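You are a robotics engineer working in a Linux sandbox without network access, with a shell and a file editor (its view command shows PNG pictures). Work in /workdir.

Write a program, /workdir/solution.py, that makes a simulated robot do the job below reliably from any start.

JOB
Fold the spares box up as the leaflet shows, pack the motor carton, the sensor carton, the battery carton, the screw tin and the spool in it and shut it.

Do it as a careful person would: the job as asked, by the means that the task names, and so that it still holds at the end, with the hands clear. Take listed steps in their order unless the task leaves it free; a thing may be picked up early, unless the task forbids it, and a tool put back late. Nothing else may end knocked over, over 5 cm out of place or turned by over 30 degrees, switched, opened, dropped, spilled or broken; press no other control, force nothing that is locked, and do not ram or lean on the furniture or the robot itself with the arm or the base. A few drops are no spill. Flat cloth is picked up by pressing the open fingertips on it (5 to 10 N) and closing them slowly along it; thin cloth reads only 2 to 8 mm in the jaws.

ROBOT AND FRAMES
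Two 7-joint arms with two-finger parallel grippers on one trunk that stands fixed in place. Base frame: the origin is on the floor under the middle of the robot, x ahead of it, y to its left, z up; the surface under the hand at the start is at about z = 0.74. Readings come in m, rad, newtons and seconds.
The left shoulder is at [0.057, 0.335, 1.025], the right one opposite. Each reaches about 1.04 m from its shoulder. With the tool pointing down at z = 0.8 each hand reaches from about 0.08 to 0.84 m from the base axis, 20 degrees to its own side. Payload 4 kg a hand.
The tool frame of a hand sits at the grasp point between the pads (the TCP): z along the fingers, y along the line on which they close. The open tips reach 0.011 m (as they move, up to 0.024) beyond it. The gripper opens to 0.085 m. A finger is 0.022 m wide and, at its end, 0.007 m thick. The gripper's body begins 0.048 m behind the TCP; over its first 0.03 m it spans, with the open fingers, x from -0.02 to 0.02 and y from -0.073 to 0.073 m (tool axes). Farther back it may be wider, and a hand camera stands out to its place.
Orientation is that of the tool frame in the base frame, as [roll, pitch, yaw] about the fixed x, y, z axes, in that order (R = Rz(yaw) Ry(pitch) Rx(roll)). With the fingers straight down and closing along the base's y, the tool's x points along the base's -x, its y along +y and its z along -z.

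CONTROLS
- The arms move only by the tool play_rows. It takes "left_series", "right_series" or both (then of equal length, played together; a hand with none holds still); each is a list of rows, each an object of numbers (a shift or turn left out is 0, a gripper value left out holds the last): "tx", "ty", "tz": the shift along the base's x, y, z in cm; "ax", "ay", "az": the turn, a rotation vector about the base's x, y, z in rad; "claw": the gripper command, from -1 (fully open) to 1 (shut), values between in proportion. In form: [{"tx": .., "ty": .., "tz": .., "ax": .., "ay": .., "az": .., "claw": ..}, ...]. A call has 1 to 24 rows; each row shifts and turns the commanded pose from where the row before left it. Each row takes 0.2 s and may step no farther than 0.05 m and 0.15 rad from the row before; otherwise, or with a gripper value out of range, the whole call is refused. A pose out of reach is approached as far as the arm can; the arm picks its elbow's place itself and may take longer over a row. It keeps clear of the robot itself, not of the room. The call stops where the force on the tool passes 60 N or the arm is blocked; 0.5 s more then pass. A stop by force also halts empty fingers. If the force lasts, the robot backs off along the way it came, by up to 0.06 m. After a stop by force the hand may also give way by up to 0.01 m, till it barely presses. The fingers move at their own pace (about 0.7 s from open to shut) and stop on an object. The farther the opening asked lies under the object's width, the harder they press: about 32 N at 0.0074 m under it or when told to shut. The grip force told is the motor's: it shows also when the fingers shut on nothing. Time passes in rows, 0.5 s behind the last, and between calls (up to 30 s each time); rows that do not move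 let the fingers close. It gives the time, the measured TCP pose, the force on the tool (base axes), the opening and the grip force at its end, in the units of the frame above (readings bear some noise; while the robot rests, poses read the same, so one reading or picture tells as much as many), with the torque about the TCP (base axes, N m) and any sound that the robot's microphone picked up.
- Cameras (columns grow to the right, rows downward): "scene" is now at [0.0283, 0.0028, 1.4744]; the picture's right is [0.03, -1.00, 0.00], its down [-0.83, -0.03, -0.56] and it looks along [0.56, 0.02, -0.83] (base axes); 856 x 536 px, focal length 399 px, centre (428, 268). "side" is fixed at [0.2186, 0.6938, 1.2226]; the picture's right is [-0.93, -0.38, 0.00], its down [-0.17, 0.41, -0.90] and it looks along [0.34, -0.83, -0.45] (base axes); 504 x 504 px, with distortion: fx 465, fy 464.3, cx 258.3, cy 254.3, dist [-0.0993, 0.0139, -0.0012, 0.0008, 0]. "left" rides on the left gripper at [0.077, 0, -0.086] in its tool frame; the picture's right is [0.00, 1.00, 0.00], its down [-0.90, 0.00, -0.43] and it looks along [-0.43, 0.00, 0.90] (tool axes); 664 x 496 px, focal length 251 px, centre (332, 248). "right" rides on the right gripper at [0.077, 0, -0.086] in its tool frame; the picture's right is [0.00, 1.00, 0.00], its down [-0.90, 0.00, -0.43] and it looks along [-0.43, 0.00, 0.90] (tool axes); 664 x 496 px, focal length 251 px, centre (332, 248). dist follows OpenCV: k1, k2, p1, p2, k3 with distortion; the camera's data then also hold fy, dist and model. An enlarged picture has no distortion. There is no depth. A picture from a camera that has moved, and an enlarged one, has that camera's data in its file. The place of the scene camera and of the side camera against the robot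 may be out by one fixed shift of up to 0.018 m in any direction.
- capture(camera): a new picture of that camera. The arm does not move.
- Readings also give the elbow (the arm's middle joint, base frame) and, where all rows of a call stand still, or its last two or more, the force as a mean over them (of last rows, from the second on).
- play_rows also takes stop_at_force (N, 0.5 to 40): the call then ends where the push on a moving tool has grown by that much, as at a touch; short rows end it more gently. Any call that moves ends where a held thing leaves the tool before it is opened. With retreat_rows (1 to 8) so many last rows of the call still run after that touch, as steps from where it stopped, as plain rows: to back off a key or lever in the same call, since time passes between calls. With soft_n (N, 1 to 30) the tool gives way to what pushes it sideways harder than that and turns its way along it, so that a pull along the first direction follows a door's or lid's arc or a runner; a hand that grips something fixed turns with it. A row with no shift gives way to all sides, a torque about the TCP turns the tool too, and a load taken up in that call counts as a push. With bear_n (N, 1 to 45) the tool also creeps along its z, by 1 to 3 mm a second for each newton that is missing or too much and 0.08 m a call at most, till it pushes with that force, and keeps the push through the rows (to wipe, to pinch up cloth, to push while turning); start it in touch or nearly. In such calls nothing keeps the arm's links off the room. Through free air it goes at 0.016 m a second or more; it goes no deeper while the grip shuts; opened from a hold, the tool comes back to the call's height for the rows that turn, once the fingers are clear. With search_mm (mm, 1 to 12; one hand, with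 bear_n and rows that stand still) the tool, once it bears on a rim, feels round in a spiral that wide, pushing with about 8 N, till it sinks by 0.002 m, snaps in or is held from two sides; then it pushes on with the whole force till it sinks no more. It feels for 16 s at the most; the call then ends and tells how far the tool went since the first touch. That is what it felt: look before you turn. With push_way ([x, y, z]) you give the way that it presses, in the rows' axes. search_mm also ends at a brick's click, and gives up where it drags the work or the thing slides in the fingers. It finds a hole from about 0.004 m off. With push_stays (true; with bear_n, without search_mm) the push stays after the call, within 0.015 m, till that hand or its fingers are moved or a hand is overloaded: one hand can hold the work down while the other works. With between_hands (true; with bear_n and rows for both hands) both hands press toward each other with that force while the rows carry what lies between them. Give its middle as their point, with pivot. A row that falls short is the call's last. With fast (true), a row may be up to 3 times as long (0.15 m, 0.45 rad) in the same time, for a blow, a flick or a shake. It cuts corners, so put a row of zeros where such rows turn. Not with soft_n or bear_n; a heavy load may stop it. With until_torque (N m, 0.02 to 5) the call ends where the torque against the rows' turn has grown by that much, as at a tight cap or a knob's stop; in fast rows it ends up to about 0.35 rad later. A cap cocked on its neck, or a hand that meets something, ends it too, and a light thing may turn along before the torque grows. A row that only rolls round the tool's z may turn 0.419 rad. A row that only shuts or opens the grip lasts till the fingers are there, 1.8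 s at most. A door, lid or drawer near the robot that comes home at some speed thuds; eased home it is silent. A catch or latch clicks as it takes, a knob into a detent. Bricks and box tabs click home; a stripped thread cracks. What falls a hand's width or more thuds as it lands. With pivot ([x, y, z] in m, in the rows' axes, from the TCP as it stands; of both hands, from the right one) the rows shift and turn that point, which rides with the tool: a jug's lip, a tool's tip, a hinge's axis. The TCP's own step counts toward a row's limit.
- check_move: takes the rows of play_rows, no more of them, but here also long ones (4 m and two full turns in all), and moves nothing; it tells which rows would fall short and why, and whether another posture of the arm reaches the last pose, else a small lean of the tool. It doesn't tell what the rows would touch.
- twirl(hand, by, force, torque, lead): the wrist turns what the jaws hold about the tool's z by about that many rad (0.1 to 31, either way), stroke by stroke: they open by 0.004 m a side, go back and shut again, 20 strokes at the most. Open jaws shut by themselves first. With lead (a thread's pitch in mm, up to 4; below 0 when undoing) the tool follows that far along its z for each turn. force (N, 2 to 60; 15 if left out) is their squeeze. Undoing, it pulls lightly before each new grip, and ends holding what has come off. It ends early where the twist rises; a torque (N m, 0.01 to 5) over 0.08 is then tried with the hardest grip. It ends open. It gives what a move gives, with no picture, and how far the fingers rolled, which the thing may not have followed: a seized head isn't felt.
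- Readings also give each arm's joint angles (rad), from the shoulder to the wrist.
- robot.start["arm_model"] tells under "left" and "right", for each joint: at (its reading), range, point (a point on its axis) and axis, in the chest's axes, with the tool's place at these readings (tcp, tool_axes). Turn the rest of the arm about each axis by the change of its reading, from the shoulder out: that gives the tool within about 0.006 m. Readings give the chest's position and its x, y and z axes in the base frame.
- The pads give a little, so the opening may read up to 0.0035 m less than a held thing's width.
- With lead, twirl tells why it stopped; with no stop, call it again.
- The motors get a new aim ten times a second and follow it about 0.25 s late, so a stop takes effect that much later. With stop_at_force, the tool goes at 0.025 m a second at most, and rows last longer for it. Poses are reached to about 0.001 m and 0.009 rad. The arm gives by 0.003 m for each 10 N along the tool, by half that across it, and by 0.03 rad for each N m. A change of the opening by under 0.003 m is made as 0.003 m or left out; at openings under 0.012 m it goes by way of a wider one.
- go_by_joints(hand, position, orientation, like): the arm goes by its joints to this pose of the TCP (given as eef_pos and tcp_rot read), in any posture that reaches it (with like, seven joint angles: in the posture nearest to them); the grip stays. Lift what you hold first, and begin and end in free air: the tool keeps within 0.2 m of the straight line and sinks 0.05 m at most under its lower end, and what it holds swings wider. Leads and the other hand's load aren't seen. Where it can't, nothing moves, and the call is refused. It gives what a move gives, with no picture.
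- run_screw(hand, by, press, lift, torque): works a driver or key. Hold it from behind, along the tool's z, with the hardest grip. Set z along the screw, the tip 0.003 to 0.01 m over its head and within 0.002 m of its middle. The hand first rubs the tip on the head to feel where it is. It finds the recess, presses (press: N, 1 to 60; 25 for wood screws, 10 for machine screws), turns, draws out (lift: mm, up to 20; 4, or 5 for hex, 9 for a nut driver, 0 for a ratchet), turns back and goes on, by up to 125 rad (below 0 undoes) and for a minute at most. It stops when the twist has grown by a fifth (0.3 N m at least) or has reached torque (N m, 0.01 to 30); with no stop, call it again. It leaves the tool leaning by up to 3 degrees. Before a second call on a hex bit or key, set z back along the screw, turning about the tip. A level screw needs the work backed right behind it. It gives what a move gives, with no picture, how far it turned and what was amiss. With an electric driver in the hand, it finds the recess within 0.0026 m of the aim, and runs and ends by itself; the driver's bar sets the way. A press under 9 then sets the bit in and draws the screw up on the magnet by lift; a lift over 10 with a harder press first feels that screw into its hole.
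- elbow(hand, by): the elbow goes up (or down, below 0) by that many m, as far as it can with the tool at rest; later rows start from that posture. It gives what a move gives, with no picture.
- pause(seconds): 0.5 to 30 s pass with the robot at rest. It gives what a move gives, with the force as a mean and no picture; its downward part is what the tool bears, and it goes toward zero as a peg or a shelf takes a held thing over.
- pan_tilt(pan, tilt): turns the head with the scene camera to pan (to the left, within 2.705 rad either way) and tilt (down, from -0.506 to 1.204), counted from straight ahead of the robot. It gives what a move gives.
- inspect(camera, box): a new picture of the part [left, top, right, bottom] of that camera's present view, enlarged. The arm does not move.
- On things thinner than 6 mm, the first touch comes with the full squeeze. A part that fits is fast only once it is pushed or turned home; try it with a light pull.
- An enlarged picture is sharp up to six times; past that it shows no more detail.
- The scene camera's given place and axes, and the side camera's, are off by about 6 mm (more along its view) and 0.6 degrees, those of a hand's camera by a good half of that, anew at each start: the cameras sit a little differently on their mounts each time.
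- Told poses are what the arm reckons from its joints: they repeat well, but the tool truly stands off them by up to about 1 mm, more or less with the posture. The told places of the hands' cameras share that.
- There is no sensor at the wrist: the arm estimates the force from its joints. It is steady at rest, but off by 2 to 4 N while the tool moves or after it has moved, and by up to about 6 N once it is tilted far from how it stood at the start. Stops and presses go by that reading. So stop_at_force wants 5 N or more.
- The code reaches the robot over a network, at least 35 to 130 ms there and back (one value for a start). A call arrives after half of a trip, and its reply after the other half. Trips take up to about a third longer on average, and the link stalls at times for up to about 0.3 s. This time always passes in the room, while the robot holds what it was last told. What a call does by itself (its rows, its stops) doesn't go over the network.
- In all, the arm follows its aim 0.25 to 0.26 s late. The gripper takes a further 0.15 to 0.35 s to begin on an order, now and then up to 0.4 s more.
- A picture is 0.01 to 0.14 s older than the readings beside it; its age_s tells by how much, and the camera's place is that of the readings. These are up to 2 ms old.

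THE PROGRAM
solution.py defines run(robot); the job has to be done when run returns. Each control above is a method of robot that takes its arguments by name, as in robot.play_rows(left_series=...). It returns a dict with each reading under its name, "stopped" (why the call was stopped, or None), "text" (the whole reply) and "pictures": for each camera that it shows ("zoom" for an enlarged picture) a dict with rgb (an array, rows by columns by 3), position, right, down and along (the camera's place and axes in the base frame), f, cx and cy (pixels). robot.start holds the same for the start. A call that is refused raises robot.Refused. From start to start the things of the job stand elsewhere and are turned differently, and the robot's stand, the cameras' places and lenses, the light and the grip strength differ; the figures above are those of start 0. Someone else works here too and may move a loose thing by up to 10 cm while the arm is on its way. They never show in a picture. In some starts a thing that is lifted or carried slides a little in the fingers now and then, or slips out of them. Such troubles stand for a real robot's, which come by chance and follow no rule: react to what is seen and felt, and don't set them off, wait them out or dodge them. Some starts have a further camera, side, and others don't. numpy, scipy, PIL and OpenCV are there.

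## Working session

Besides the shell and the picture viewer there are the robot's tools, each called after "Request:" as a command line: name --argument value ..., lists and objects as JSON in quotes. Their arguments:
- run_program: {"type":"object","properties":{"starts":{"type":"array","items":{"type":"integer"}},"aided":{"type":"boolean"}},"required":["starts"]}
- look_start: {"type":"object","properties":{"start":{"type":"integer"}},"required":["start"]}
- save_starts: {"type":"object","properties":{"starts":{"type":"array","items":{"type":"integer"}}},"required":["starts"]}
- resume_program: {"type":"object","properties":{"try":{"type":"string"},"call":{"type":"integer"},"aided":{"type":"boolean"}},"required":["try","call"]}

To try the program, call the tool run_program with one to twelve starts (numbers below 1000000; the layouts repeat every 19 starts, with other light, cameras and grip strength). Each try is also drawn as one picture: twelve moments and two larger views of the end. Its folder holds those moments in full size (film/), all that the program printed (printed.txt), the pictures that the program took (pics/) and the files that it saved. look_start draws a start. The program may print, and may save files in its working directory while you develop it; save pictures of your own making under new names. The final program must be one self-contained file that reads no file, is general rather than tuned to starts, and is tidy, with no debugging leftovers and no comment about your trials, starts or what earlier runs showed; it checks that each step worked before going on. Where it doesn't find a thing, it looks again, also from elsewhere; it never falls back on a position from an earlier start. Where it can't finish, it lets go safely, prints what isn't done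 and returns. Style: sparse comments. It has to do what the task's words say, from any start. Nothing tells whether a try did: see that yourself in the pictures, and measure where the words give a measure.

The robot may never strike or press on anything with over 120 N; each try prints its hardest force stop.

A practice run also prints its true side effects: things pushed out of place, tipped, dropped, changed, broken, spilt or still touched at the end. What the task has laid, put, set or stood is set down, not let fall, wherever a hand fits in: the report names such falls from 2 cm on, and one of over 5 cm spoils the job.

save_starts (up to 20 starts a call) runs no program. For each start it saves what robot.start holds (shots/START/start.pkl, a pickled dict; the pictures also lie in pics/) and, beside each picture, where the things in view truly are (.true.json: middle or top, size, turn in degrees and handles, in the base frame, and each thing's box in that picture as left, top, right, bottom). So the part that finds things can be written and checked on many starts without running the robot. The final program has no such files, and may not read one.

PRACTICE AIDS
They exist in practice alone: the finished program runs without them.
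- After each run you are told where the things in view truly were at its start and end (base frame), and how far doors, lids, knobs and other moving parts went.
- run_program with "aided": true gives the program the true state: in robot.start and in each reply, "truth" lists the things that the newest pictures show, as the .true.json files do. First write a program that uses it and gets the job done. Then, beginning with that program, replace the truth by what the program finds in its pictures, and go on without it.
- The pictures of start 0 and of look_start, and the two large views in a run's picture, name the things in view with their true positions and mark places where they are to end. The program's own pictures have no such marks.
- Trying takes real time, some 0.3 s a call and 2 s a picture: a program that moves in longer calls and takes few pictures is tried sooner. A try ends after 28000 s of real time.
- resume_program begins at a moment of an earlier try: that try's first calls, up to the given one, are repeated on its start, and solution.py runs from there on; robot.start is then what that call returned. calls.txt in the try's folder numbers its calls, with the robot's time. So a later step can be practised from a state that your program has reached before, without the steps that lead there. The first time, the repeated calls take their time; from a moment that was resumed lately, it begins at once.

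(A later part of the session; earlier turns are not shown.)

View /workdir/pics/ends069.png

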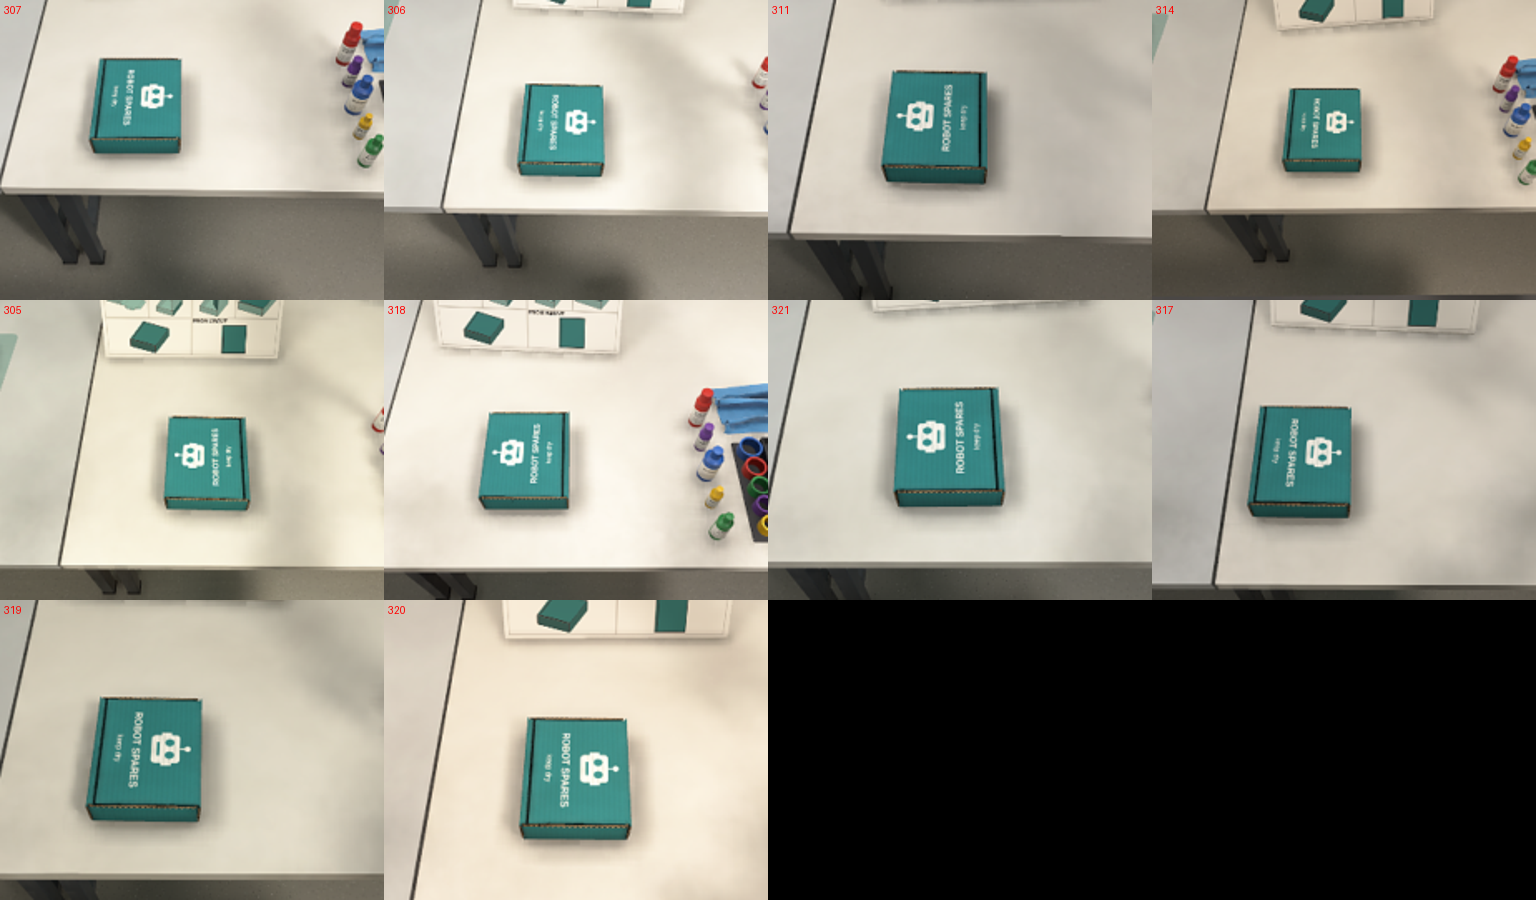

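```bash
cd /workdir && sed -n 521,1000p solution.py
```

```text
    def __init__(self, view, shapes):
        logs = view.logs(GRID)
        light = cv2.GaussianBlur(logs.mean(-1), (0, 0), .8)
        hue = cv2.GaussianBlur(logs - logs.mean(-1, keepdims=True), (0, 0), 1)
        middle = abs(GRID[0, :, 1]) < 350
        self.edge = GRID[2 + np.argmax(np.median((light[4:124] - light[:120])[:, middle], 1)), 0, 0]
        known = morph(silhouette(view, shapes), cv2.MORPH_DILATE, 9, 9)
        self.top = (GRID[..., 0] > self.edge + 10) & view.shows(GRID)
        bare = middle & (GRID[..., 0] < 800) & self.top & ~known
        marked = (norm(hue - np.median(hue[bare], 0)) > .2) | (light < np.median(light[bare]) - .7)
        marked |= cv2.morphologyEx(light, cv2.MORPH_GRADIENT, np.ones((3, 3))) > .12
        marked &= self.top & ~known
        thin = marked & ~morph(marked, cv2.MORPH_OPEN, 1, 9)
        seam = thin.sum(0) > .5 * (self.top & ~known).sum(0) + 10
        self.seams = GRID[0, seam, 1]
        marked &= ~morph(seam[None], cv2.MORPH_DILATE, 1, 7)
        _, labels, stats, _ = cv2.connectedComponentsWithStats(marked.astype(np.uint8))
        self.taken = morph(marked & (stats[labels, 4] > 40), cv2.MORPH_CLOSE, 15, 15)
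        border = GRID[self.taken & ~morph(self.taken, cv2.MORPH_ERODE, 3, 3)][::2]
        self.points = np.concatenate([border + Z * z for z in range(10, 111, 20)])


# ---------------------------------------------------------------- the arms

OPEN = 85.2
WRIST = 309.5
Pose = namedtuple('Pose', 'place axes width')


def reach(width):
    """How far the fingertips stand beyond the TCP."""
    return np.sqrt(57.15 ** 2 - (width / 2 - 4.9) ** 2) - 32.04 - .9 * (1 - width / OPEN)


def lean(way, angle):
    """The direction of the fingers when the hand's body leans that way."""
    return -Z * cos(angle) - unit(way) * sin(angle)


def tilt(z):
    axis = np.cross(-Z, z)
    return turn(unit(axis) * np.degrees(np.arctan2(norm(axis), -z[2])))


def difference(start, end):
    return end.place - start.place, Rotation.from_matrix(end.axes @ start.axes.T).as_rotvec(degrees=True)


def clearance(poses, obstacles):
    """The least gap between the gripper, taken as a few balls, and a tree of points."""
    gaps = []
    for place, axes, width in poses:
        end = reach(width)
        balls = [(0, 0, -70, 42), (0, 0, -130, 55), (0, 0, -200, 55), (70, 0, -90, 32)]
        for g in (1, -1):
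            balls += [(5, g * (width / 2 + 6), end - 7, 7), (-5, g * (width / 2 + 6), end - 7, 7),
                      (0, g * (width / 2 + 6), end - 24, 11), (0, g * (width / 2 + 9), end - 46, 14),
                      (0, g * (width / 4 + 32), -45, 20)]
        balls = np.array(balls)
        gaps.append((obstacles.query(place + balls[:, :3] @ axes.T)[0] - balls[:, 3]).min())
    return min(gaps)


class Hand:
    """A hand's swing tells where its camera stands: 0 toward the robot, 90 inward, 180 away, 270 outward."""

    def __init__(self, arms, name, side):
        self.arms, self.name, self.side = arms, name, side
        self.shoulder = np.array([60, 335 * side, 285.])
        self.aim = self.measured()

    def reading(self, key):
        return np.array(self.arms.reply[f'{self.name}_{key}'], float)

    def measured(self):
        return Pose(self.reading('eef_pos') * 1000 - TABLE,
                    Rotation.from_euler('xyz', self.reading('tcp_rot')).as_matrix(), self.reading('width') * 1000)

    def settle(self):
        self.aim = self.measured()._replace(width=self.aim.width)

    def tips(self):
        place, axes, width = self.measured()
        return place + axes[:, 2] * reach(width)

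    def holds(self):
        return self.reading('finger_force') > 5

    def links(self):
        place, axes, width = self.measured()
        elbow, wrist = self.reading('elbow') * 1000 - TABLE, place - WRIST * axes[:, 2]
        return [(self.shoulder, elbow, 70), (elbow, wrist, 60), (wrist, place - 90 * axes[:, 2], 58),
                (place + axes @ [0, 0, -105], place + axes @ [70, 0, -95], 36),
                *((place + axes @ [0, g * (width / 4 + 30), -55], place + axes @ [0, g * (width / 2 + 5), 12], 19)
                  for g in (1, -1))]

    def heading(self, swing):
        return np.array([-cos(swing), -self.side * sin(swing), 0])

    def pose(self, tips, z, swing, width, finger=None):
        """'tips' lies midway between the fingertips, or at the pad's end of the finger on the given side."""
        x = tilt(z) @ self.heading(swing)
        y = np.cross(z, x)
        place = tips - reach(width) * z
        if finger is not None:
            place = place - y * np.sign(y @ finger) * width / 2
        return Pose(place, np.c_[x, y, z], width)

    def reaches(self, pose):
        return 275 < norm(pose.place - WRIST * pose.axes[:, 2] - self.shoulder) < 715

    def swing_toward(self, way):
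        return (np.degrees(np.arctan2(-self.side * way[1], -way[0])) + 35) % 360 - 35

    def swing(self, pose):
        return self.swing_toward(tilt(pose.axes[:, 2]).T @ pose.axes[:, 0])

    def route(self, goal, height):
        ends = []
        for pose in (self.aim, goal):
            tips = pose.place + reach(pose.width) * pose.axes[:, 2]
            ends.append(np.r_[tips[:2], max(tips[2], height), pose.axes[:, 2], self.swing(pose)])
        steps = np.linspace(*ends, int(max(abs(ends[1][6] - ends[0][6]) / 8, norm(ends[1][:3] - ends[0][:3]) / 46)) + 2)
        widths = [self.aim.width] + [goal.width] * (len(steps) - 1)
        return [self.pose(v[:3], unit(v[3:6]), v[6], w) for v, w in zip(steps, widths)] + [goal]

    def course(self, poses, step):
        """One pose for each row."""
        course = [self.aim]
        for pose in poses:
            shift, twist = difference(course[-1], pose)
            count = int(max(norm(shift) / step, norm(twist) / min(8.4, step / 1.57))) + 1
            course += [Pose(pose.place - shift * k, turn(-twist * k) @ pose.axes, pose.width)
                       for k in np.arange(count)[::-1] / count]
        return course[1:]

    def rows(self, course):
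        rows = []
        for pose in course:
            shift, twist = difference(self.aim, pose)
            values = *shift / 10, *np.radians(twist), np.clip(1 - 2 * pose.width / OPEN, -1, 1)
            rows.append(dict(zip(('tx', 'ty', 'tz', 'ax', 'ay', 'az', 'claw'), map(float, values))))
            self.aim = pose
        return rows

    def go(self, poses, step=40, **options):
        return self.arms.move({self: poses}, step, **options)

    def shifted(self, shift):
        return self.aim._replace(place=self.aim.place + shift)

    def set_width(self, width):
        self.go([self.aim._replace(width=width)])

    def touch(self, depth, force=6):
        if not self.go([self.shifted(-(depth + 8) * Z)], stop_at_force=force)['stopped']:
            raise Failed('nothing was felt under the hand')
        return self.aim.place[2]

    def bear(self, force, shift=0):
        self.go([self.shifted(shift * k) for k in (0, 0, 0, 0, 1, 1, 1)],
                bear_n=force, push_stays=True, push_way=[0, 0, -1])

    def rise(self, height):
        self.settle()
        self.go([self.shifted(height * Z)])
        self.settle()


class Arms:
    def __init__(self, robot):
        self.robot, self.reply, self.clicks, self.grasp = robot, robot.start, 0, None
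        self.hands = Hand(self, 'left', 1), Hand(self, 'right', -1)

    def note(self, reply):
        self.reply = reply
        self.clicks += sum(line.count('click') for line in reply['text'].split('\n') if line.startswith('heard'))
        return reply

    def move(self, ways, step=40, **options):
        courses = {hand: hand.course(poses, step) for hand, poses in ways.items()}
        count = max(map(len, courses.values()))
        for course in courses.values():
            course += course[-1:] * (count - len(course))
        for first in range(0, count, 24):
            reply = self.note(self.robot.play_rows(**options, **{
                hand.name + '_series': hand.rows(course[first:first + 24]) for hand, course in courses.items()}))
            short = re.search('.*short by.*', reply['text'])
            if short or reply['stopped']:
                break
        if short or reply['stopped'] or 'bear_n' in options:
            for hand in courses:
                hand.settle()
        if short:
            raise Failed(short[0])
        slid = re.search(r'row (\d+).*left the tool', reply['stopped'] or '')
        if slid and not self.grasp:
            done = min(first + int(slid[1]), count - 1)
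            return self.move({hand: course[done:] for hand, course in courses.items()}, step * 1.01, **options)
        if reply['stopped'] and (slid or 'stop_at_force' not in options):
            raise Failed(reply['stopped'])
        return reply

    def wait(self, seconds):
        self.note(self.robot.pause(seconds=seconds))

    def links(self):
        return [link for hand in self.hands for link in hand.links()]


# ---------------------------------------------------------------- looking and handling

EASY_JOINTS = [-.5, .55, -1.05, 1.5, .48, 1.37, 2.55]
SQUEEZE = 3.5
Grasp = namedtuple('Grasp', 'spare hand z swing width handy')


class Cell:
    def __init__(self, robot):
        self.robot, self.arms, self.spares = robot, Arms(robot), make_spares()
        self.state, self.unsure = {}, {}
        self.F = self.L = self.overview = self.table = self.goal = None

    # ---- moving

    def world(self, points):
        axes, origin = box_frame(self.state)
        return origin + np.asarray(points, float) @ axes.T

    def pose(self, hand, tips, z, swing, width, finger=None):
        """Hand.pose in the box frame."""
        axes, _ = box_frame(self.state)
        return hand.pose(self.world(tips), axes @ z, swing + wrap(hand.swing_toward(axes[:, 0])), width,
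                         None if finger is None else axes @ finger)

    def obstacles(self, without=None):
        spares = [s.points() for s in self.spares if s is not without]
        return cKDTree(np.concatenate([self.table.points, card_points(self.state), *spares]))

    def route(self, hand, goal):
        """The lowest way that passes clear over the box and all else."""
        if not self.table:
            return hand.route(goal, 130)
        load = self.arms.grasp and self.arms.grasp.spare
        obstacles = self.obstacles(load)
        for height in range(80 if load else 110, 230, 30):
            route = hand.route(goal, height)
            if clearance(route[:-1], obstacles) > 22:
                return route
        return hand.route(goal, 230)

    def travel(self, hand, goal):
        near = norm(goal.place - hand.aim.place) < 20 and norm(difference(hand.aim, goal)[1]) < 5
        hand.go([goal] if near else self.route(hand, goal), 48)

    def lower(self, hand, goal, height=25):
        """Travels to the goal, and feels its way down the last stretch."""
        self.travel(hand, goal._replace(place=goal.place + height * Z))
        if hand.go([goal], stop_at_force=8)['stopped']:
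            raise Failed('the fingers met something on their way down')

    def feel(self, hand, goal):
        """Lowers the hand till it touches, as it should about at the goal. Tells how far above it that was."""
        self.travel(hand, goal._replace(place=goal.place + 26 * Z))
        height = hand.touch(28) - goal.place[2]
        if height > 5:
            raise Failed('the fingers met something on their way down')
        return height

    def park(self, *hands, swing=None):
        ways = {}
        for hand in hands or self.arms.hands:
            hand.settle()
            ways[hand] = self.route(hand, hand.pose(np.array([400, 420 * hand.side, 230]), -Z,
                                                    hand.swing(hand.aim) if swing is None else swing, hand.aim.width))
        self.arms.move(ways, 48)

    def unwind(self):
        """Parks both arms in their usual posture."""
        self.park(swing=0)
        for hand in self.arms.hands:
            if abs(hand.reading('joint angles') - EASY_JOINTS).max() > 1:
                self.arms.note(self.robot.go_by_joints(
                    hand=hand.name, position=hand.reading('eef_pos').tolist(),
                    orientation=hand.reading('tcp_rot').tolist(), like=EASY_JOINTS))
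                hand.settle()

    def back_off(self):
        """Lets go of all, draws the fingers out along themselves, and parks."""
        for hand in self.arms.hands:
            hand.settle()
        if self.arms.grasp:
            self.put_back()
        for hand in self.arms.hands:
            if hand.aim.width < hand.measured().width - .5:
                hand.set_width(min(OPEN, hand.measured().width + 8))
            if hand.tips()[2] < 200:
                hand.go([hand.shifted(-50 * hand.aim.axes[:, 2])], 20)
        self.unwind()

    def recover(self):
        self.back_off()
        if self.table:
            self.track(self.unsure)

    def let_go(self):
        for way_out in (self.back_off, lambda: self.arms.grasp and self.release(250), self.back_off):
            try:
                way_out()
            except (Failed, self.robot.Refused) as trouble:
                print(f'letting go: {trouble}')

    # ---- looking

    def capture(self, camera):
        self.arms.wait(.5)
        picture = self.robot.capture(camera=camera)['pictures'][camera]
        return View(camera, picture, self.arms.links() if camera == 'scene' else ()).mount(self.state)

    def zoom(self, points, margin=0):
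        pixels = self.overview.mount(self.state).project(np.reshape(points, (-1, 3)))
        box = np.clip([pixels.min(0) - margin, pixels.max(0) + margin], 0, self.overview.size).astype(int)
        picture = self.robot.inspect(camera='scene', box=box.ravel().tolist())['pictures']['zoom']
        return View('scene', picture, self.arms.links()).mount(self.state)

    def survey(self):
        self.unwind()
        self.arms.note(self.robot.pan_tilt(pan=0, tilt=1.0))
        self.overview = self.capture('scene')
        self.state = find_box(self.overview.mount({}), dict.fromkeys(CREASES, 0.), range(0, 360, 3))
        self.F, self.L = self.arms.hands[::-1] if box_frame(self.state)[0][1, 1] > 0 else self.arms.hands
        scene, views = self.zoom(card_points(self.state), 12), []
        x, y, _ = np.clip(self.world(65 * Y), [410, -80, 0], [500, 80, 0])
        for hand in self.arms.hands:
            for dx, dy, z, swing in ((-90, 100, 170, 0), (0, -40, 150, 90), (60, 120, 190, 180), (0, 220, 160, 270)):
                self.travel(hand, hand.pose(np.array([x + dx, y + dy * hand.side, z]), -Z, swing, OPEN))
                views.append(self.capture(hand.name))
            self.park(hand, swing=0)
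        self.state = calibrate(scene, views, self.state)
        if agreement([scene, *views], self.state) < .65:
            raise Failed('the pictures of the blank do not agree')
        self.find(self.spares)
        self.table = Table(self.capture('scene'), box_shapes(self.state) + [s.points() for s in self.spares])

    def refine(self, state, unsure, at_work):
        sure = [n for n in PANELS if n not in with_children(unsure)]
        extremes = [{**state, **{n: limits[i] for n, limits in unsure.items()}} for i in (0, 1)]
        view = self.zoom(np.concatenate([card_points(s) for s in extremes]), 10)
        state = fit([view], state, dict(x=4, y=4, yaw=1) if at_work else dict(x=10, y=10, yaw=3), (18, 10, 6, 3), sure)
        for name, limits in unsure.items():
            state = scan(view, state, name, *limits)
        state = fit([view], state, {**dict(x=2, y=2, yaw=.7), **dict.fromkeys(unsure, 3)}, (4, 3, 2))
        return agreement([view], state), state

    def track(self, unsure=(), at_work=False):
        """Finds the box anew, and the angle of each unsure crease within its limits."""
        score, state = self.refine(self.state, dict(unsure), at_work)
        if score < .65 and not at_work:
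            self.park()
            guess = find_box(self.capture('scene'), self.state, self.state['yaw'] + np.arange(-60, 61, 3))
            score, state = max((score, state), self.refine(guess, dict(unsure), at_work), key=lambda o: o[0])
        if score < .52:
            raise Failed('the box is not where it was')
        self.state = state

    def look_down(self, middle):
        hand = min(self.arms.hands, key=lambda h: norm(h.shoulder - middle))
        way = (hand.shoulder - middle) * [1, 1, 0]
        far = ramp(norm(way), 450, 600)
        tips = middle + unit(way) * max(norm(way) - 700, 30 + 60 * far) + 110 * Z
        hand.go(self.route(hand, hand.pose(tips, lean(way, 20 * far), hand.swing_toward(-way), OPEN))[:-1], 48)
        view = self.capture(hand.name)
        self.park(hand)
        return view

    def searches(self, spares):
        """Views with the middles of their parts of the table: first where the spares were, then all over."""
        tiles = [np.array([x, y, 0.]) for x in (680, 400) for y in (0, 270, -270)]
        for middle in [s.place * [1, 1, 0] for s in spares if s.place is not None]:
            yield self.look_down(middle), middle
        for middle in tiles:
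            yield self.zoom(middle + grid([-180, 180], [-180, 180], 0)), middle
        for middle in tiles:
            yield self.look_down(middle), middle

    def find(self, spares):
        known = [s for s in spares if s.place is not None]
        view = self.zoom([s.place + grid([-130, 130], [-130, 130], 0) for s in known]) if known else None
        missing = [s for s in spares if s not in known or not (self.spot(s, view, s.place, 4, .45)
                                                               or self.spot(s, view, s.place, 105, .5))]
        for view, middle in self.searches(missing) if missing else ():
            missing = [s for s in missing if not self.spot(s, view, middle, 150, .52)]
            if not missing:
                break
        if missing:
            raise Failed(f'the {missing[0].name} is not in view')

    def spot(self, spare, view, middle, span, least):
        match = spare.match(view, middle, span)
        if match.score > least:
            _, spare.place, spare.yaw, spare.lie = match
            spare.place[2] = 2 * CARD * (norm(card_points(self.state) - spare.place).min() < 10)
        return match.score > least

    # ---- picking and placing

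    def grasp_pose(self, grasp, place, gap):
        tips = place + Z * (3.5 + 11 * norm(grasp.z[:2])) + grasp.z * [1, 1, 0] * grasp.spare.lie.height / 3
        return grasp.hand.pose(tips, grasp.z, grasp.swing, grasp.width)._replace(width=grasp.width + gap)

    def grasps(self, spare):
        """A handy grasp is one with which the spare can go into the box."""
        for hand in self.arms.hands:
            inward = (hand.shoulder - spare.place) * [1, 1, 0]
            for angle in range(0, 360, 30 if spare.lie.round else 90):
                way = turn(Z * (spare.yaw + angle)) @ X
                swing, width = hand.swing_toward(way), spare.lie.length if angle % 180 else spare.lie.width
                for pitch in (0, 5, 10, 15, 20, 30, 40) if -15 < swing < 300 else ():
                    z = lean(inward if pitch < 20 else way * (way @ inward), pitch)
                    yield Grasp(spare, hand, z, swing, width, pitch <= 20 and width == spare.lie.width)

    def plan_grasp(self, spare):
        obstacles, options = self.obstacles(spare), []
        for grasp in self.grasps(spare):
            pose = self.grasp_pose(grasp, spare.place, 12)
            poses = [pose._replace(place=pose.place + Z * z) for z in (0, 35, 75)]
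            room = clearance(poses, obstacles)
            if room > -1 and all(map(grasp.hand.reaches, poses)):
                slant = 12 * norm(grasp.z[:2]) + 30 * abs(pose.axes[2, 1])
                options.append((min(room, 12) + 8 * grasp.handy - slant - abs(grasp.swing) / 100
                                - norm(spare.place - grasp.hand.shoulder) / 100, grasp))
        return max(options, key=lambda o: o[0])[1] if options else None

    def pick(self, spare):
        for _ in range(3):
            grasp, place, yaw = self.plan_grasp(spare), spare.place, spare.yaw
            if not grasp:
                raise Failed(f'the fingers cannot get at the {spare.name}')
            hand, pose = grasp.hand, self.grasp_pose(grasp, place, 12)
            self.travel(hand, pose._replace(place=pose.place + 70 * Z))
            view, height = self.capture(hand.name), spare.lie.height
            if self.spot(spare, view, place, 8, .4) and spare.lie.height == height:
                break
            self.park(hand)
            if not self.spot(spare, view, place, 110, .5):
                raise Failed(f'the {spare.name} is not under the hand')
        else:
            raise Failed(f'the {spare.name} does not stay put')
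        grasp = grasp._replace(swing=grasp.swing + hand.side * wrap(spare.yaw - yaw, 180))
        pose = self.grasp_pose(grasp, spare.place, 12)
        hand.go([pose._replace(place=pose.place + Z * z) for z in (70, 26)])
        if hand.go([pose], stop_at_force=8)['stopped']:
            raise Failed(f'the fingers met something beside the {spare.name}')
        hand.set_width(grasp.width - SQUEEZE)
        if abs(hand.measured().width - grasp.width + 1.5) > 3 or not hand.holds():
            raise Failed(f'the {spare.name} is not in the fingers')
        self.arms.grasp = grasp

    def carry(self, place, swing=None):
        """Brings the held spare over a place; the hand pitches as it did in picking it."""
        grasp = self.arms.grasp
        pitch = np.degrees(np.arcsin(-grasp.z @ grasp.hand.heading(grasp.swing)))
        swing = grasp.swing if swing is None else swing + 180 * (pitch < -8)
        grasp = grasp._replace(swing=swing, z=lean(grasp.hand.heading(swing), pitch))
        self.travel(grasp.hand, self.grasp_pose(grasp, place + 62 * Z, -SQUEEZE))
        return grasp

    def put(self, place, swing=None):
        grasp = self.carry(place, swing)
        spare, hand, _, swing, *_ = grasp
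        goal = self.grasp_pose(grasp, place, -SQUEEZE)
        seen = spare.match(self.capture(hand.name), place + 62 * Z, 25)
        if not hand.holds():
            raise Failed(f'the {spare.name} slipped out')
        if seen.score > .35:
            error = 0 if spare.lie.round else wrap(hand.swing_toward(turn(Z * seen.yaw) @ X) - swing, 90)
            goal = self.grasp_pose(grasp._replace(swing=swing - error), 2 * place + 62 * Z - seen.place, -SQUEEZE)
        hand.go([goal._replace(place=goal.place + Z * z) for z in (62, 28)])
        self.release(36)
```

```bash
cd /workdir && sed -n 1001,1444p solution.py
```

```text
        spare.place = place
        if not self.spot(spare, self.capture(hand.name), place, 25, .35):
            spare.fallen = True
            raise Failed(f'the {spare.name} is not where it was put')

    def release(self, depth):
        hand, width = self.arms.grasp.hand, self.arms.grasp.width
        hand.touch(depth, 5)
        hand.go([hand.shifted(.7 * Z)])
        self.arms.grasp = None
        hand.set_width(width + 6)
        hand.go([hand.shifted(-25 * hand.aim.axes[:, 2]), hand.shifted(85 * Z)])

    def put_back(self):
        spare, hand = self.arms.grasp[:2]
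        if hand.holds():
            self.put(spare.place)
        else:
            self.arms.grasp, spare.fallen, spare.place = None, True, hand.tips() * [1, 1, 0]


# ---------------------------------------------------------------- the job

def on_face(angle, along, off=CARD):
    """Outward distance from the crease, and height, of a point on the outer face of a panel raised by that angle."""
    return along * cos(angle) + off * sin(angle), CARD + along * sin(angle) - off * cos(angle)


def between(start, goal, share):
    return {**start, **{k: start[k] + share * (goal[k] - start[k]) for k in POSE}}


def within(flat, x0, x1, y0, y1):
    return (flat[..., 0] > x0) & (flat[..., 0] < x1) & (flat[..., 1] > y0) & (flat[..., 1] < y1)


class Job(Cell):

    # ---- making room

    def in_the_way(self, goal, points):
        """Which points lie where the blank slides to its goal, or where the fingers work there."""
        flat = in_box(goal, points)
        needed = within(flat, -185, 0, -62, -8) | within(flat, -172, 0, 185, 245) | within(flat, -45, 45, -265, 360)
        for share in np.linspace(0, 1, 7):
            needed |= blank_distance(between(self.state, goal, share), points) < (8 if share else 2)
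        return needed

    def working_pose(self):
        yaw = self.state['yaw'] - wrap(self.state['yaw'], 180)
        taken, options = GRID[self.table.taken][::3], []
        for shift in range(-160, 161, 10):
            goal = {**self.state, 'x': max(self.table.edge + 170, 425), 'y': (60 + shift) * self.F.side, 'yaw': yaw}
            flat = in_box(goal, taken)
            crowded = within(flat, -165, 165, -200, 330) | within(flat, -65, 65, -310, 400)
            seams = (goal['y'] - self.table.seams) * self.F.side
            on_seam = ((abs(seams + 180) < 22) | (abs(seams - 310) < 20)).any()
            moves = sum(self.in_the_way(goal, s.points()).any() for s in self.spares)
            stretch = max(0, np.hypot(goal['x'] - 60, 335 + abs(35 + shift)) - 620)
            options.append((abs(shift) + 5 * crowded.sum() + 60 * on_seam + 25 * moves + 3 * stretch, goal))
        return min(options, key=lambda o: o[0])[1]

    def set_aside(self):
        """Lays the held spare on a free spot, lengthwise, so that it is easy to take again."""
        spare, hand, _, _, width, handy = self.arms.grasp
        blocked = self.table.taken | ~self.table.top | self.in_the_way(self.goal, GRID)
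        others = [s.points() for s in self.spares if s is not spare]
        blocked |= silhouette(self.overview, box_shapes(self.state) + others)
        room = np.minimum(free_distance(blocked), 60 if handy else 80)
        room -= 10 * (abs(GRID[0, :, 1, None] - self.table.seams) < 35).any(1)
        span = norm((GRID - hand.shoulder)[..., :2])
        score = room - norm(GRID - spare.place) / 40 - 100 * (abs(span - 500) > 180)
        self.put(GRID[np.unravel_index(score.argmax(), score.shape)], 0 if width == spare.lie.width else 90)
        self.park(hand)

    def drag(self, goal):
        spots = {self.F: (0, -15, 4), self.L: (0, 200, 4)}
        for hand, spot in spots.items():
            self.feel(hand, hand.pose(self.world(spot), lean(Y * hand.side, 10), 0, 0))
        self.arms.move({hand: [hand.aim] * 5 for hand in spots}, bear_n=12, push_way=[0, 0, -1])
        starts = {hand: hand.aim for hand in spots}
        origin, ways = self.world(0 * Z), {hand: [] for hand in spots}
        count = int(max(norm(box_frame(goal)[1] - origin) / 6, abs(goal['yaw'] - self.state['yaw']))) + 2
        for share in np.linspace(0, 1, count):
            state = between(self.state, goal, share)
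            twist = turn(Z * (state['yaw'] - self.state['yaw']))
            for hand, start in starts.items():
                tips = box_frame(state)[1] + twist @ (start.place + reach(0) * start.axes[:, 2] - origin)
                ways[hand].append(Pose(tips - reach(0) * start.axes[:, 2], start.axes, 0))
        for hand, way in ways.items():
            way.append(way[-1]._replace(place=way[-1].place + 6 * unit(way[-1].place - way[0].place)))
        self.arms.move(ways, bear_n=12, push_way=[0, 0, -1])
        self.arms.move({hand: [hand.shifted(30 * Z)] for hand in spots})
        self.state = between(self.state, goal, .6)
        self.track()

    def make_room(self):
        """Slides the box square in front of the robot, and sets aside the spares that lie too near."""
        self.track()
        self.find(self.spares)
        self.goal = self.goal or self.working_pose()
        for attempt in range(8):
            slack = 1 + attempt / 6 if attempt else 2
            placed = all(abs(self.state[k] - self.goal[k]) < limit * slack for k, limit in zip(POSE, (5, 10, 2)))
            if placed and attempt:
                self.park()
            for spare in self.spares if placed or not attempt else ():
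                if self.in_the_way(self.state if placed else self.goal, spare.points()).any():
                    self.pick(spare)
                    self.set_aside()
            if placed:
                return
            self.drag(between(self.state, self.goal, 1.4 if attempt else 1.1))
        raise Failed('the box does not slide into place')

    # ---- folding

    def hold(self, hand, spot, force, preload=0 * X, angle=30):
        """Presses the box to the table, and braces against the other hand's push."""
        z = lean(Y if hand is self.L else -Y, angle)
        if abs(spot[0]) > 65:
            self.travel(hand, self.pose(hand, (.8 * spot[0], spot[1], 30), z, 0, 0))
        self.feel(hand, self.pose(hand, (*spot[:2], 5), z, 0, 0))
        hand.bear(force, box_frame(self.state)[0] @ preload)
        self.track(at_work=True)

    def nose(self, hand, root, out, swing):
        """Poses of the open hand that put its outer pad's end at a distance out from the root and at a height."""
        return lambda s, h, angle=3: self.pose(hand, root + out * s + Z * h, lean(out, angle), swing, OPEN, out)

    def lift_edge(self, hand, nose, length, push):
        """The pad's friction lifts the edge of a panel that lies flat on the table."""
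        table = self.feel(hand, nose(length + 8, 0))
        way = [nose(length - 1 - push * k, table - 1) for k in (0, .5, 1)]
        way += [nose((length - push + 1) * cos(a) - 2, table + 1 + (length - 7) * sin(a))
                for a in (5, 12, 20, 28, 36, 44, 52)]
        hand.go(way)
        self.arms.wait(2)
        hand.go([nose(length + 12, length - 10)])

    def crease(self, name, along, length, fold, least):
        """Bends a panel well past the angle at which it is to rest, for the card springs back."""
        panel = PANELS[name]
        out, on_floor = panel.outward, panel.parent == 'floor'
        hand, holder = (self.F, self.L) if on_floor else (self.L, self.F)
        nose = self.nose(hand, (panel.hinge + along) * [1, 1, 0], out, 0 if name == 'flap' else 270)
        self.make_room()
        ears = with_children([name])[1:]
        self.unsure = {name: (0, 110), **dict.fromkeys(ears, (-16, 0))}
        self.hold(holder, (0, 45) if on_floor else (0, 145), 36, 6 * out)
        if self.state[name] < 14:
            self.lift_edge(hand, nose, length, 14 if on_floor else 11)
            self.track({name: (0, 36)}, at_work=True)
            if self.state[name] < 10:
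                raise Failed(f'the {name} did not lift')
        else:
            self.travel(hand, nose(length + 12, length))
        start, radius = max(self.state[name], 18), .7 * length
        way = [nose(length * cos(a), max(4, length * sin(a) + CARD + radius - length))
               for a in np.linspace(min(start, 80), 85, 7)]
        arc = [nose(*on_face(a, radius)) for a in np.linspace(95, fold, 8)]
        hand.go([nose(length + 12, max(4, length * sin(start) - 12))] + way + arc, 12)
        self.arms.wait(10)
        hand.go(arc[::-2] + [nose(length - 5, radius), nose(length, 100)], 15)
        self.state.update(dict.fromkeys(ears, -6))
        holder.rise(20)
        self.park()
        self.track(self.unsure)
        if self.state[name] < least:
            raise Failed(f'the {name} rests at {self.state[name]:.0f} degrees')

    def fold_ear(self, name):
        """The half-open fingers push the ear round and then slide over it and its wall."""
        hand, holder = (self.F, self.L) if name.startswith('front') else (self.L, self.F)
        out, along, near = X * SIGNS[name[-1]], PANELS[name].outward, name[-1] == '+'
        self.make_room()
        self.unsure = {PANELS[name].parent: (76, 92), name: (-20, 110)}
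        self.hold(holder, 79 * out - 16 * along, 20, angle=12)

        def fork(a, b, width=32):
            z = unit(lean(-out, 5) - along * np.interp(b, (65, 102), (.45, 0)))
            return self.pose(hand, out * a + along * b + 12 * Z, z, 270, width, -out)

        self.lower(hand, fork(122 + 8 * near, 108, 14), 15)
        hand.go([fork(*p) for p in ((106, 108, 14), (95, 108, 24), (77, 102), (69, 88), (68, 65), (68, 45))], 10)
        self.arms.wait(8)
        hand.go([fork(68, 70), fork(70, 100)], 10)
        hand.rise(80)
        holder.rise(20)
        self.park()
        self.track(self.unsure)
        if self.state[name] < 70:
            raise Failed(f'the {name} rests at {self.state[name]:.0f} degrees')

    def raise_front(self):
        hand = self.F
        nose = self.nose(hand, -END * Y, -Y, 0)
        self.make_room()
        self.unsure = {'front': (0, 70), 'top': (0, 95)}
        self.hold(self.L, (0, 30), 36, -6 * Y)
        if self.state['front'] + self.state['top'] < 12:
            self.lift_edge(hand, self.nose(hand, -(END + WALL + 3) * Y, -Y, 0), TOP + INNER - 3, 13)
            self.track({'top': (0, 56)}, at_work=True)
        way = [nose(113, 40, 45)] + [nose(s, h, 45) for s, h in ((113, 7), (73, 7), (61, 8), (51, 9), (43, 11))]
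        way += [nose(*on_face(a, 40), b) for a, b in ((25, 42), (40, 36), (55, 30), (70, 25), (85, 22), (95, 20))]
        hand.go(way[:2])
        hand.go(way[2:], 7)
        self.arms.wait(6)
        hand.go([nose(18, 40, 20), nose(38, 35, 20), nose(58, 40, 20), nose(75, 130, 25)], 15)
        self.track(self.unsure, at_work=True)
        if self.state['front'] < 35:
            raise Failed('the front wall did not rise')

    def press_tabs(self, fork):
        """Hand F holds the inner wall against the front wall, and hand L presses their top till the tabs click."""
        F, L = self.F, self.L
        tight = fork(73.2, 16, 0, 0)
        F.go([tight] * 2)
        self.arms.wait(2)
        F.go([fork(56.5, 16, 22, 0)] * 3)
        L.rise(70)
        aside = np.interp(self.state['x'], (480, 540), (-1, -.35))
        L.go(L.route(self.pose(L, (-58, -72, 75), lean((aside, 2, 0), 33), 270, 0), 90), 48)
        L.touch(28)
        L.bear(34, 4 * box_frame(self.state)[0][:, 1])
        self.arms.wait(4)
        for light, hard in ((6, 34), (4, 38), (3, 40), (2, 40), (1, 41), (1, 41)):
            F.go([tight] * 3)
            L.bear(light)
            L.bear(hard)
            F.go([fork(66, 16, 15, 0)] * 3)
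            self.arms.wait(3)
            if self.arms.clicks >= 2:
                break
        L.rise(50)

    def lock_front(self):
        """The fingers roll the inner wall over the front wall and down its inside."""
        hand, standing = self.F, self.state['front'] > 82

        def fork(s, h, width, angle):
            return self.pose(hand, (35, -s, h), lean(-Y, angle), 0, width, Y)

        if not standing and self.L.tips()[2] > WALL:
            self.raise_front()
        self.unsure = {'front': (0, 95)}
        if standing:
            self.lower(hand, fork(60, 16, 26, 0), 50)
        else:
            self.arms.clicks = 0
            self.travel(hand, fork(152, 68, 60, 25))
            over = [(115, 74, 60, 25), (90, 81, 60, 25), (66, 80, 60, 25), (48, 69, 60, 25), (40, 51, 58, 25)]
            down = [(41, 41, 45, 22), (48, 29, 34, 17), (56, 22, 24, 10), (62, 19, 16, 4), (68, 17, 9, 0)]
            if self.state['inner'] > 50:
                over[3:], down[:2] = [(52, 70, 60, 35)], [(52, 62, 42, 35), (52, 46, 36, 28), (53, 32, 30, 17)]
            hand.go([fork(*k) for k in over], 7)
            for k in down:
                hand.go([fork(*k)] * 2, 7)
            self.state.update(top=32, inner=70)
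        try:
            self.press_tabs(fork)
        finally:
            # Opened wide, for an inner wall that is still loose clings to the finger.
            hand.go([fork(np.interp(w, (26, OPEN), (60, 18)), 16, w, 0) for w in (26, 26, 40, 55, 70, OPEN, OPEN)])
            hand.go([fork(18, 80, OPEN, 0)])
        if self.arms.clicks < 2 and not standing:
            raise Failed('the tabs did not click')
        self.state.update({n: 89.3 for n in CREASES if n.startswith(('side', 'front'))}, top=89, inner=90)
        self.park(swing=0)
        self.track(self.unsure)
        if self.state['front'] < 82:
            raise Failed('the front wall did not lock')

    def pull_wing(self):
        """A pull at a wing breaks the back wall's crease rather than the lid's."""
        hand, start, slope = self.L, self.state['back'], np.tan(np.radians(self.state['wing-'] - 90))

        def pinch(back, lid, width, away=0):
            twist = turn(X * (back + lid))
            z = twist @ unit(lean(Y, 30) + cos(30) * slope * -X)
            s, h = on_face(back, WALL, 0)
            tips = np.array([0, END + s, h]) + twist @ [11 * slope - LID_SIDE, 90, 11] - z * away
            return self.pose(hand, tips, z, 270, 0)._replace(width=width)

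        self.travel(hand, pinch(start, 0, 30, 70))
        hand.go([pinch(start, 0, 30)])
        hand.set_width(0)
        if hand.measured().width < .5:
            raise Failed('the wing is not in the fingers')
        hand.go([pinch(back, lid, 0) for back, lid in ((10, 0), (20, -2), (35, -4), (50, -6), (62, -8))], 8)
        self.arms.wait(7)
        hand.go([pinch(back, lid, 0) for back, lid in ((50, -4), (40, -2), (33, 0))], 10)
        hand.set_width(30)
        hand.go([pinch(33, 0, 30, 70)])
        self.track({'back': (0, 48)}, at_work=True)
        if self.state['back'] < 14:
            raise Failed('the back wall did not lift')

    def raise_back(self):
        hand = self.L
        self.make_room()
        self.unsure = {'back': (0, 70), 'wing-': (84, 108)}
        self.hold(self.F, (25, 25), 30, angle=24)
        if self.state['back'] < 14:
            self.pull_wing()
        nose = self.nose(hand, END * Y, Y, 0)
        self.travel(hand, nose(208, 120, 45))
        hand.go([nose(203, 22, 45), nose(175, 22, 45)])
        hand.go([nose(*on_face(a, r), b) for a, r, b in ((14, 170, 45), (25, 168, 45), (40, 166, 45), (55, 164, 42),
                                                         (70, 160, 38), (85, 155, 33), (95, 150, 30))], 15)
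        self.arms.wait(10)
        hand.go([nose(*on_face(a, r), b) for a, r, b in ((80, 158, 35), (65, 164, 40), (50, 168, 45), (42, 172, 45),
                                                         (40, 215, 45))], 20)
        self.state['back'] = 42
        self.F.rise(20)
        hand.rise(100)
        self.park(swing=0)
        self.track(self.unsure)
        if self.state['back'] < 30:
            raise Failed('the back wall did not rise')

    # ---- packing and shutting

    def packed(self, spare):
        return within(in_box(self.state, spare.points()), -SIDE - 2, SIDE + 2, -END, END + 2).all()

    def pack(self, spare):
        self.track(self.unsure)
        self.find([spare])
        if self.packed(spare) and not self.plan_grasp(spare):
            return
        self.pick(spare)
        if not self.arms.grasp.handy:
            self.set_aside()
            self.pick(spare)
        hand, width = self.arms.grasp.hand, self.arms.grasp.hand.aim.width
        swing = wrap(hand.swing_toward(box_frame(self.state)[0][:, 0]))
        if within(in_box(self.state, spare.place), -600, -100, 70, 600):
            beside_lid = self.world([-150, 35, 80])
            self.travel(hand, hand.pose(beside_lid, lean((hand.shoulder - beside_lid) * [1, 1, 0], 15), swing, width))
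        self.carry(self.world(spare.slot), swing)
        self.track(at_work=True)
        self.put(self.world(spare.slot), swing)
        self.park(hand)
        if not self.packed(spare):
            raise Failed(f'the {spare.name} is not in the box')

    def check_contents(self):
        self.track(self.unsure)
        self.find(self.spares)
        for spare in self.spares:
            if not self.packed(spare):
                self.pack(spare)

    def shut(self):
        F, L = self.F, self.L
        self.track(self.unsure)
        self.unsure = {'back': (30, 92), 'lid': (0, 95), 'flap': (50, 92)}

        def stop(y, h, angle):
            z = lean(-Y, angle)
            return self.pose(F, np.array([0, y, h]) - 11 * np.cross(X, z), z, 270, OPEN)

        def fork(s, h, angle, width):
            z = lean(Y, angle)
            return self.pose(L, np.array([0, s, h]) + 3.5 * np.cross(X, z), z, 0, width, -Y)

        def pushing(angle, along, off=4.5):
            s, h = on_face(angle, along, off)
            return fork(END + s, h, 55, 0)

        def on_lid(angle, along, width=OPEN):
            s, h = on_face(90 + angle, along, 4.5)
            return fork(END + s, WALL + h, min(55, np.degrees(np.arccos((2 - s) / 88.5))), width)

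        self.lower(F, stop(-90, 38, 35))
        self.track(at_work=True)
        F.go([stop(-78.5, 38, 35)], 7)
        if self.state['lid'] < 20:
            self.travel(L, pushing(35, 215, 20))
            L.go([pushing(35, 170, 15)])
            L.go([pushing(*k) for k in ((50, 168), (62, 163), (75, 155), (85, 145), (95, 135))], 15)
            L.go([on_lid(15, 80, w) for w in np.linspace(0, OPEN, 12)], 15)
            L.go([on_lid(*k) for k in ((28, 75), (40, 72), (50, 72))], 6)
        else:
            self.travel(L, on_lid(50, 72)._replace(place=on_lid(50, 72).place + 110 * box_frame(self.state)[0][:, 1]))
            L.go([on_lid(50, 72)], 8)
        self.state.update(back=85, lid=50)
        L.go([on_lid(60, 74), on_lid(72, 76)], 6)
        F.go([stop(-100, 40, 30), stop(-110, 84, 25)], 15)
        F.go([stop(y, h, 22) for y, h in ((-90, 84), (-78, 77), (-67, 72), (-56, 70))], 4)
        self.arms.move({L: [on_lid(76, 77), on_lid(80, 79)], F: [stop(-57, 67, 22), stop(-60, 66, 22)]}, 2.5)
        F.go([stop(-75, 68, 22), stop(-100, 68, 25)], 10)
        jammed = L.go([on_lid(85, 81), on_lid(90, 82), on_lid(92, 82)], 3, stop_at_force=14)['stopped']
        self.arms.wait(1 if jammed else 10)
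        L.go([L.shifted(box_frame(self.state)[0] @ [0, 3, 10])], 4)
        L.rise(70)
        self.state.update(back=88, lid=92, flap=88)
        self.park(swing=0)
        self.arms.wait(5)
        self.track(self.unsure)
        if self.state['back'] + self.state['lid'] < 174:
            raise Failed('the lid did not stay shut')

    def steps(self):
        yield 'find the blank and the spares', self.survey
        yield 'make room', self.make_room
        for s, where in zip('-+', ('far', 'near')):
            yield f'fold the {where} side wall', partial(self.crease, 'side' + s, -35 * Y, WALL, 154, 76)
        for name in ('front ear', 'back ear'):
            for s, where in zip('-+', ('far', 'near')):
                yield f'fold the {where} {name}', partial(self.fold_ear, name + s)
        yield 'raise the front wall', self.raise_front
        yield 'lock the front wall', self.lock_front
        yield 'fold the flap', partial(self.crease, 'flap', 20 * X, FLAP, 105, 48)
        for s, where in zip('+-', ('near', 'far')):
            yield f'fold the {where} wing', partial(self.crease, 'wing' + s, 222 * Y, WING, 172, 92)
        yield 'raise the back wall', self.raise_back
        for spare in self.spares:
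            yield f'pack the {spare.name}', partial(self.pack, spare)
        yield 'check the contents', self.check_contents
        yield 'shut the lid', self.shut


def attempt(job, name, step):
    for number in range(5):
        try:
            if number:
                job.recover()
            step()
            return True
        except (Failed, job.robot.Refused) as trouble:
            print(f'{name}: {trouble}')
    return False


def run(robot):
    job = Job(robot)
    steps = list(job.steps())
    while steps and attempt(job, *steps[0]):
        steps.pop(0)
    if steps:
        job.let_go()
        print('not done:', ', '.join(name for name, _ in steps))
```

```bash
cd /workdir; ls pics | grep -i leaf; ls runs | head -20; find runs -name '*zoom*.png' | head -12
```

```text
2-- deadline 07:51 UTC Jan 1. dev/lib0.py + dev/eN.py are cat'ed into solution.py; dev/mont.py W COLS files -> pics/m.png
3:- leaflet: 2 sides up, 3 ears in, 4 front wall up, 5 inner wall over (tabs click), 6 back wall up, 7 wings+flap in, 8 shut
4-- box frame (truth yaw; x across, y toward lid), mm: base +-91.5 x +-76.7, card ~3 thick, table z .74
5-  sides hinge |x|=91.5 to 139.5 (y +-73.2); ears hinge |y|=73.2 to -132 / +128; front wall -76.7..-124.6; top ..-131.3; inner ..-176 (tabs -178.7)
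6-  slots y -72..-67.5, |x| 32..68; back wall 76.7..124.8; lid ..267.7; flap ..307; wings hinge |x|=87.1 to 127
--
002_start0
003_start3
004_start3
005_start3
006_start3
007_start3
008_start3
009_start3
010_start3
011_start3
012_start3
013_start3
014_start3
015_start3
016_start3
017_start3
018_start3
019_start3
020_start3
021_start3
runs/027_start3/pics/196_zoom.png
runs/027_start3/pics/198_zoom.png
runs/036_start12/pics/004_zoom.png
runs/036_start12/pics/005_zoom.png
runs/014_start3/pics/096_zoom.png
runs/014_start3/pics/118_zoom.png
runs/014_start3/pics/114_zoom.png
runs/011_start3/pics/053_zoom.png
runs/016_start3/pics/133_zoom.png
runs/016_start3/pics/121_zoom.png
runs/016_start3/pics/138_zoom.png
runs/016_start3/pics/129_zoom.png
```

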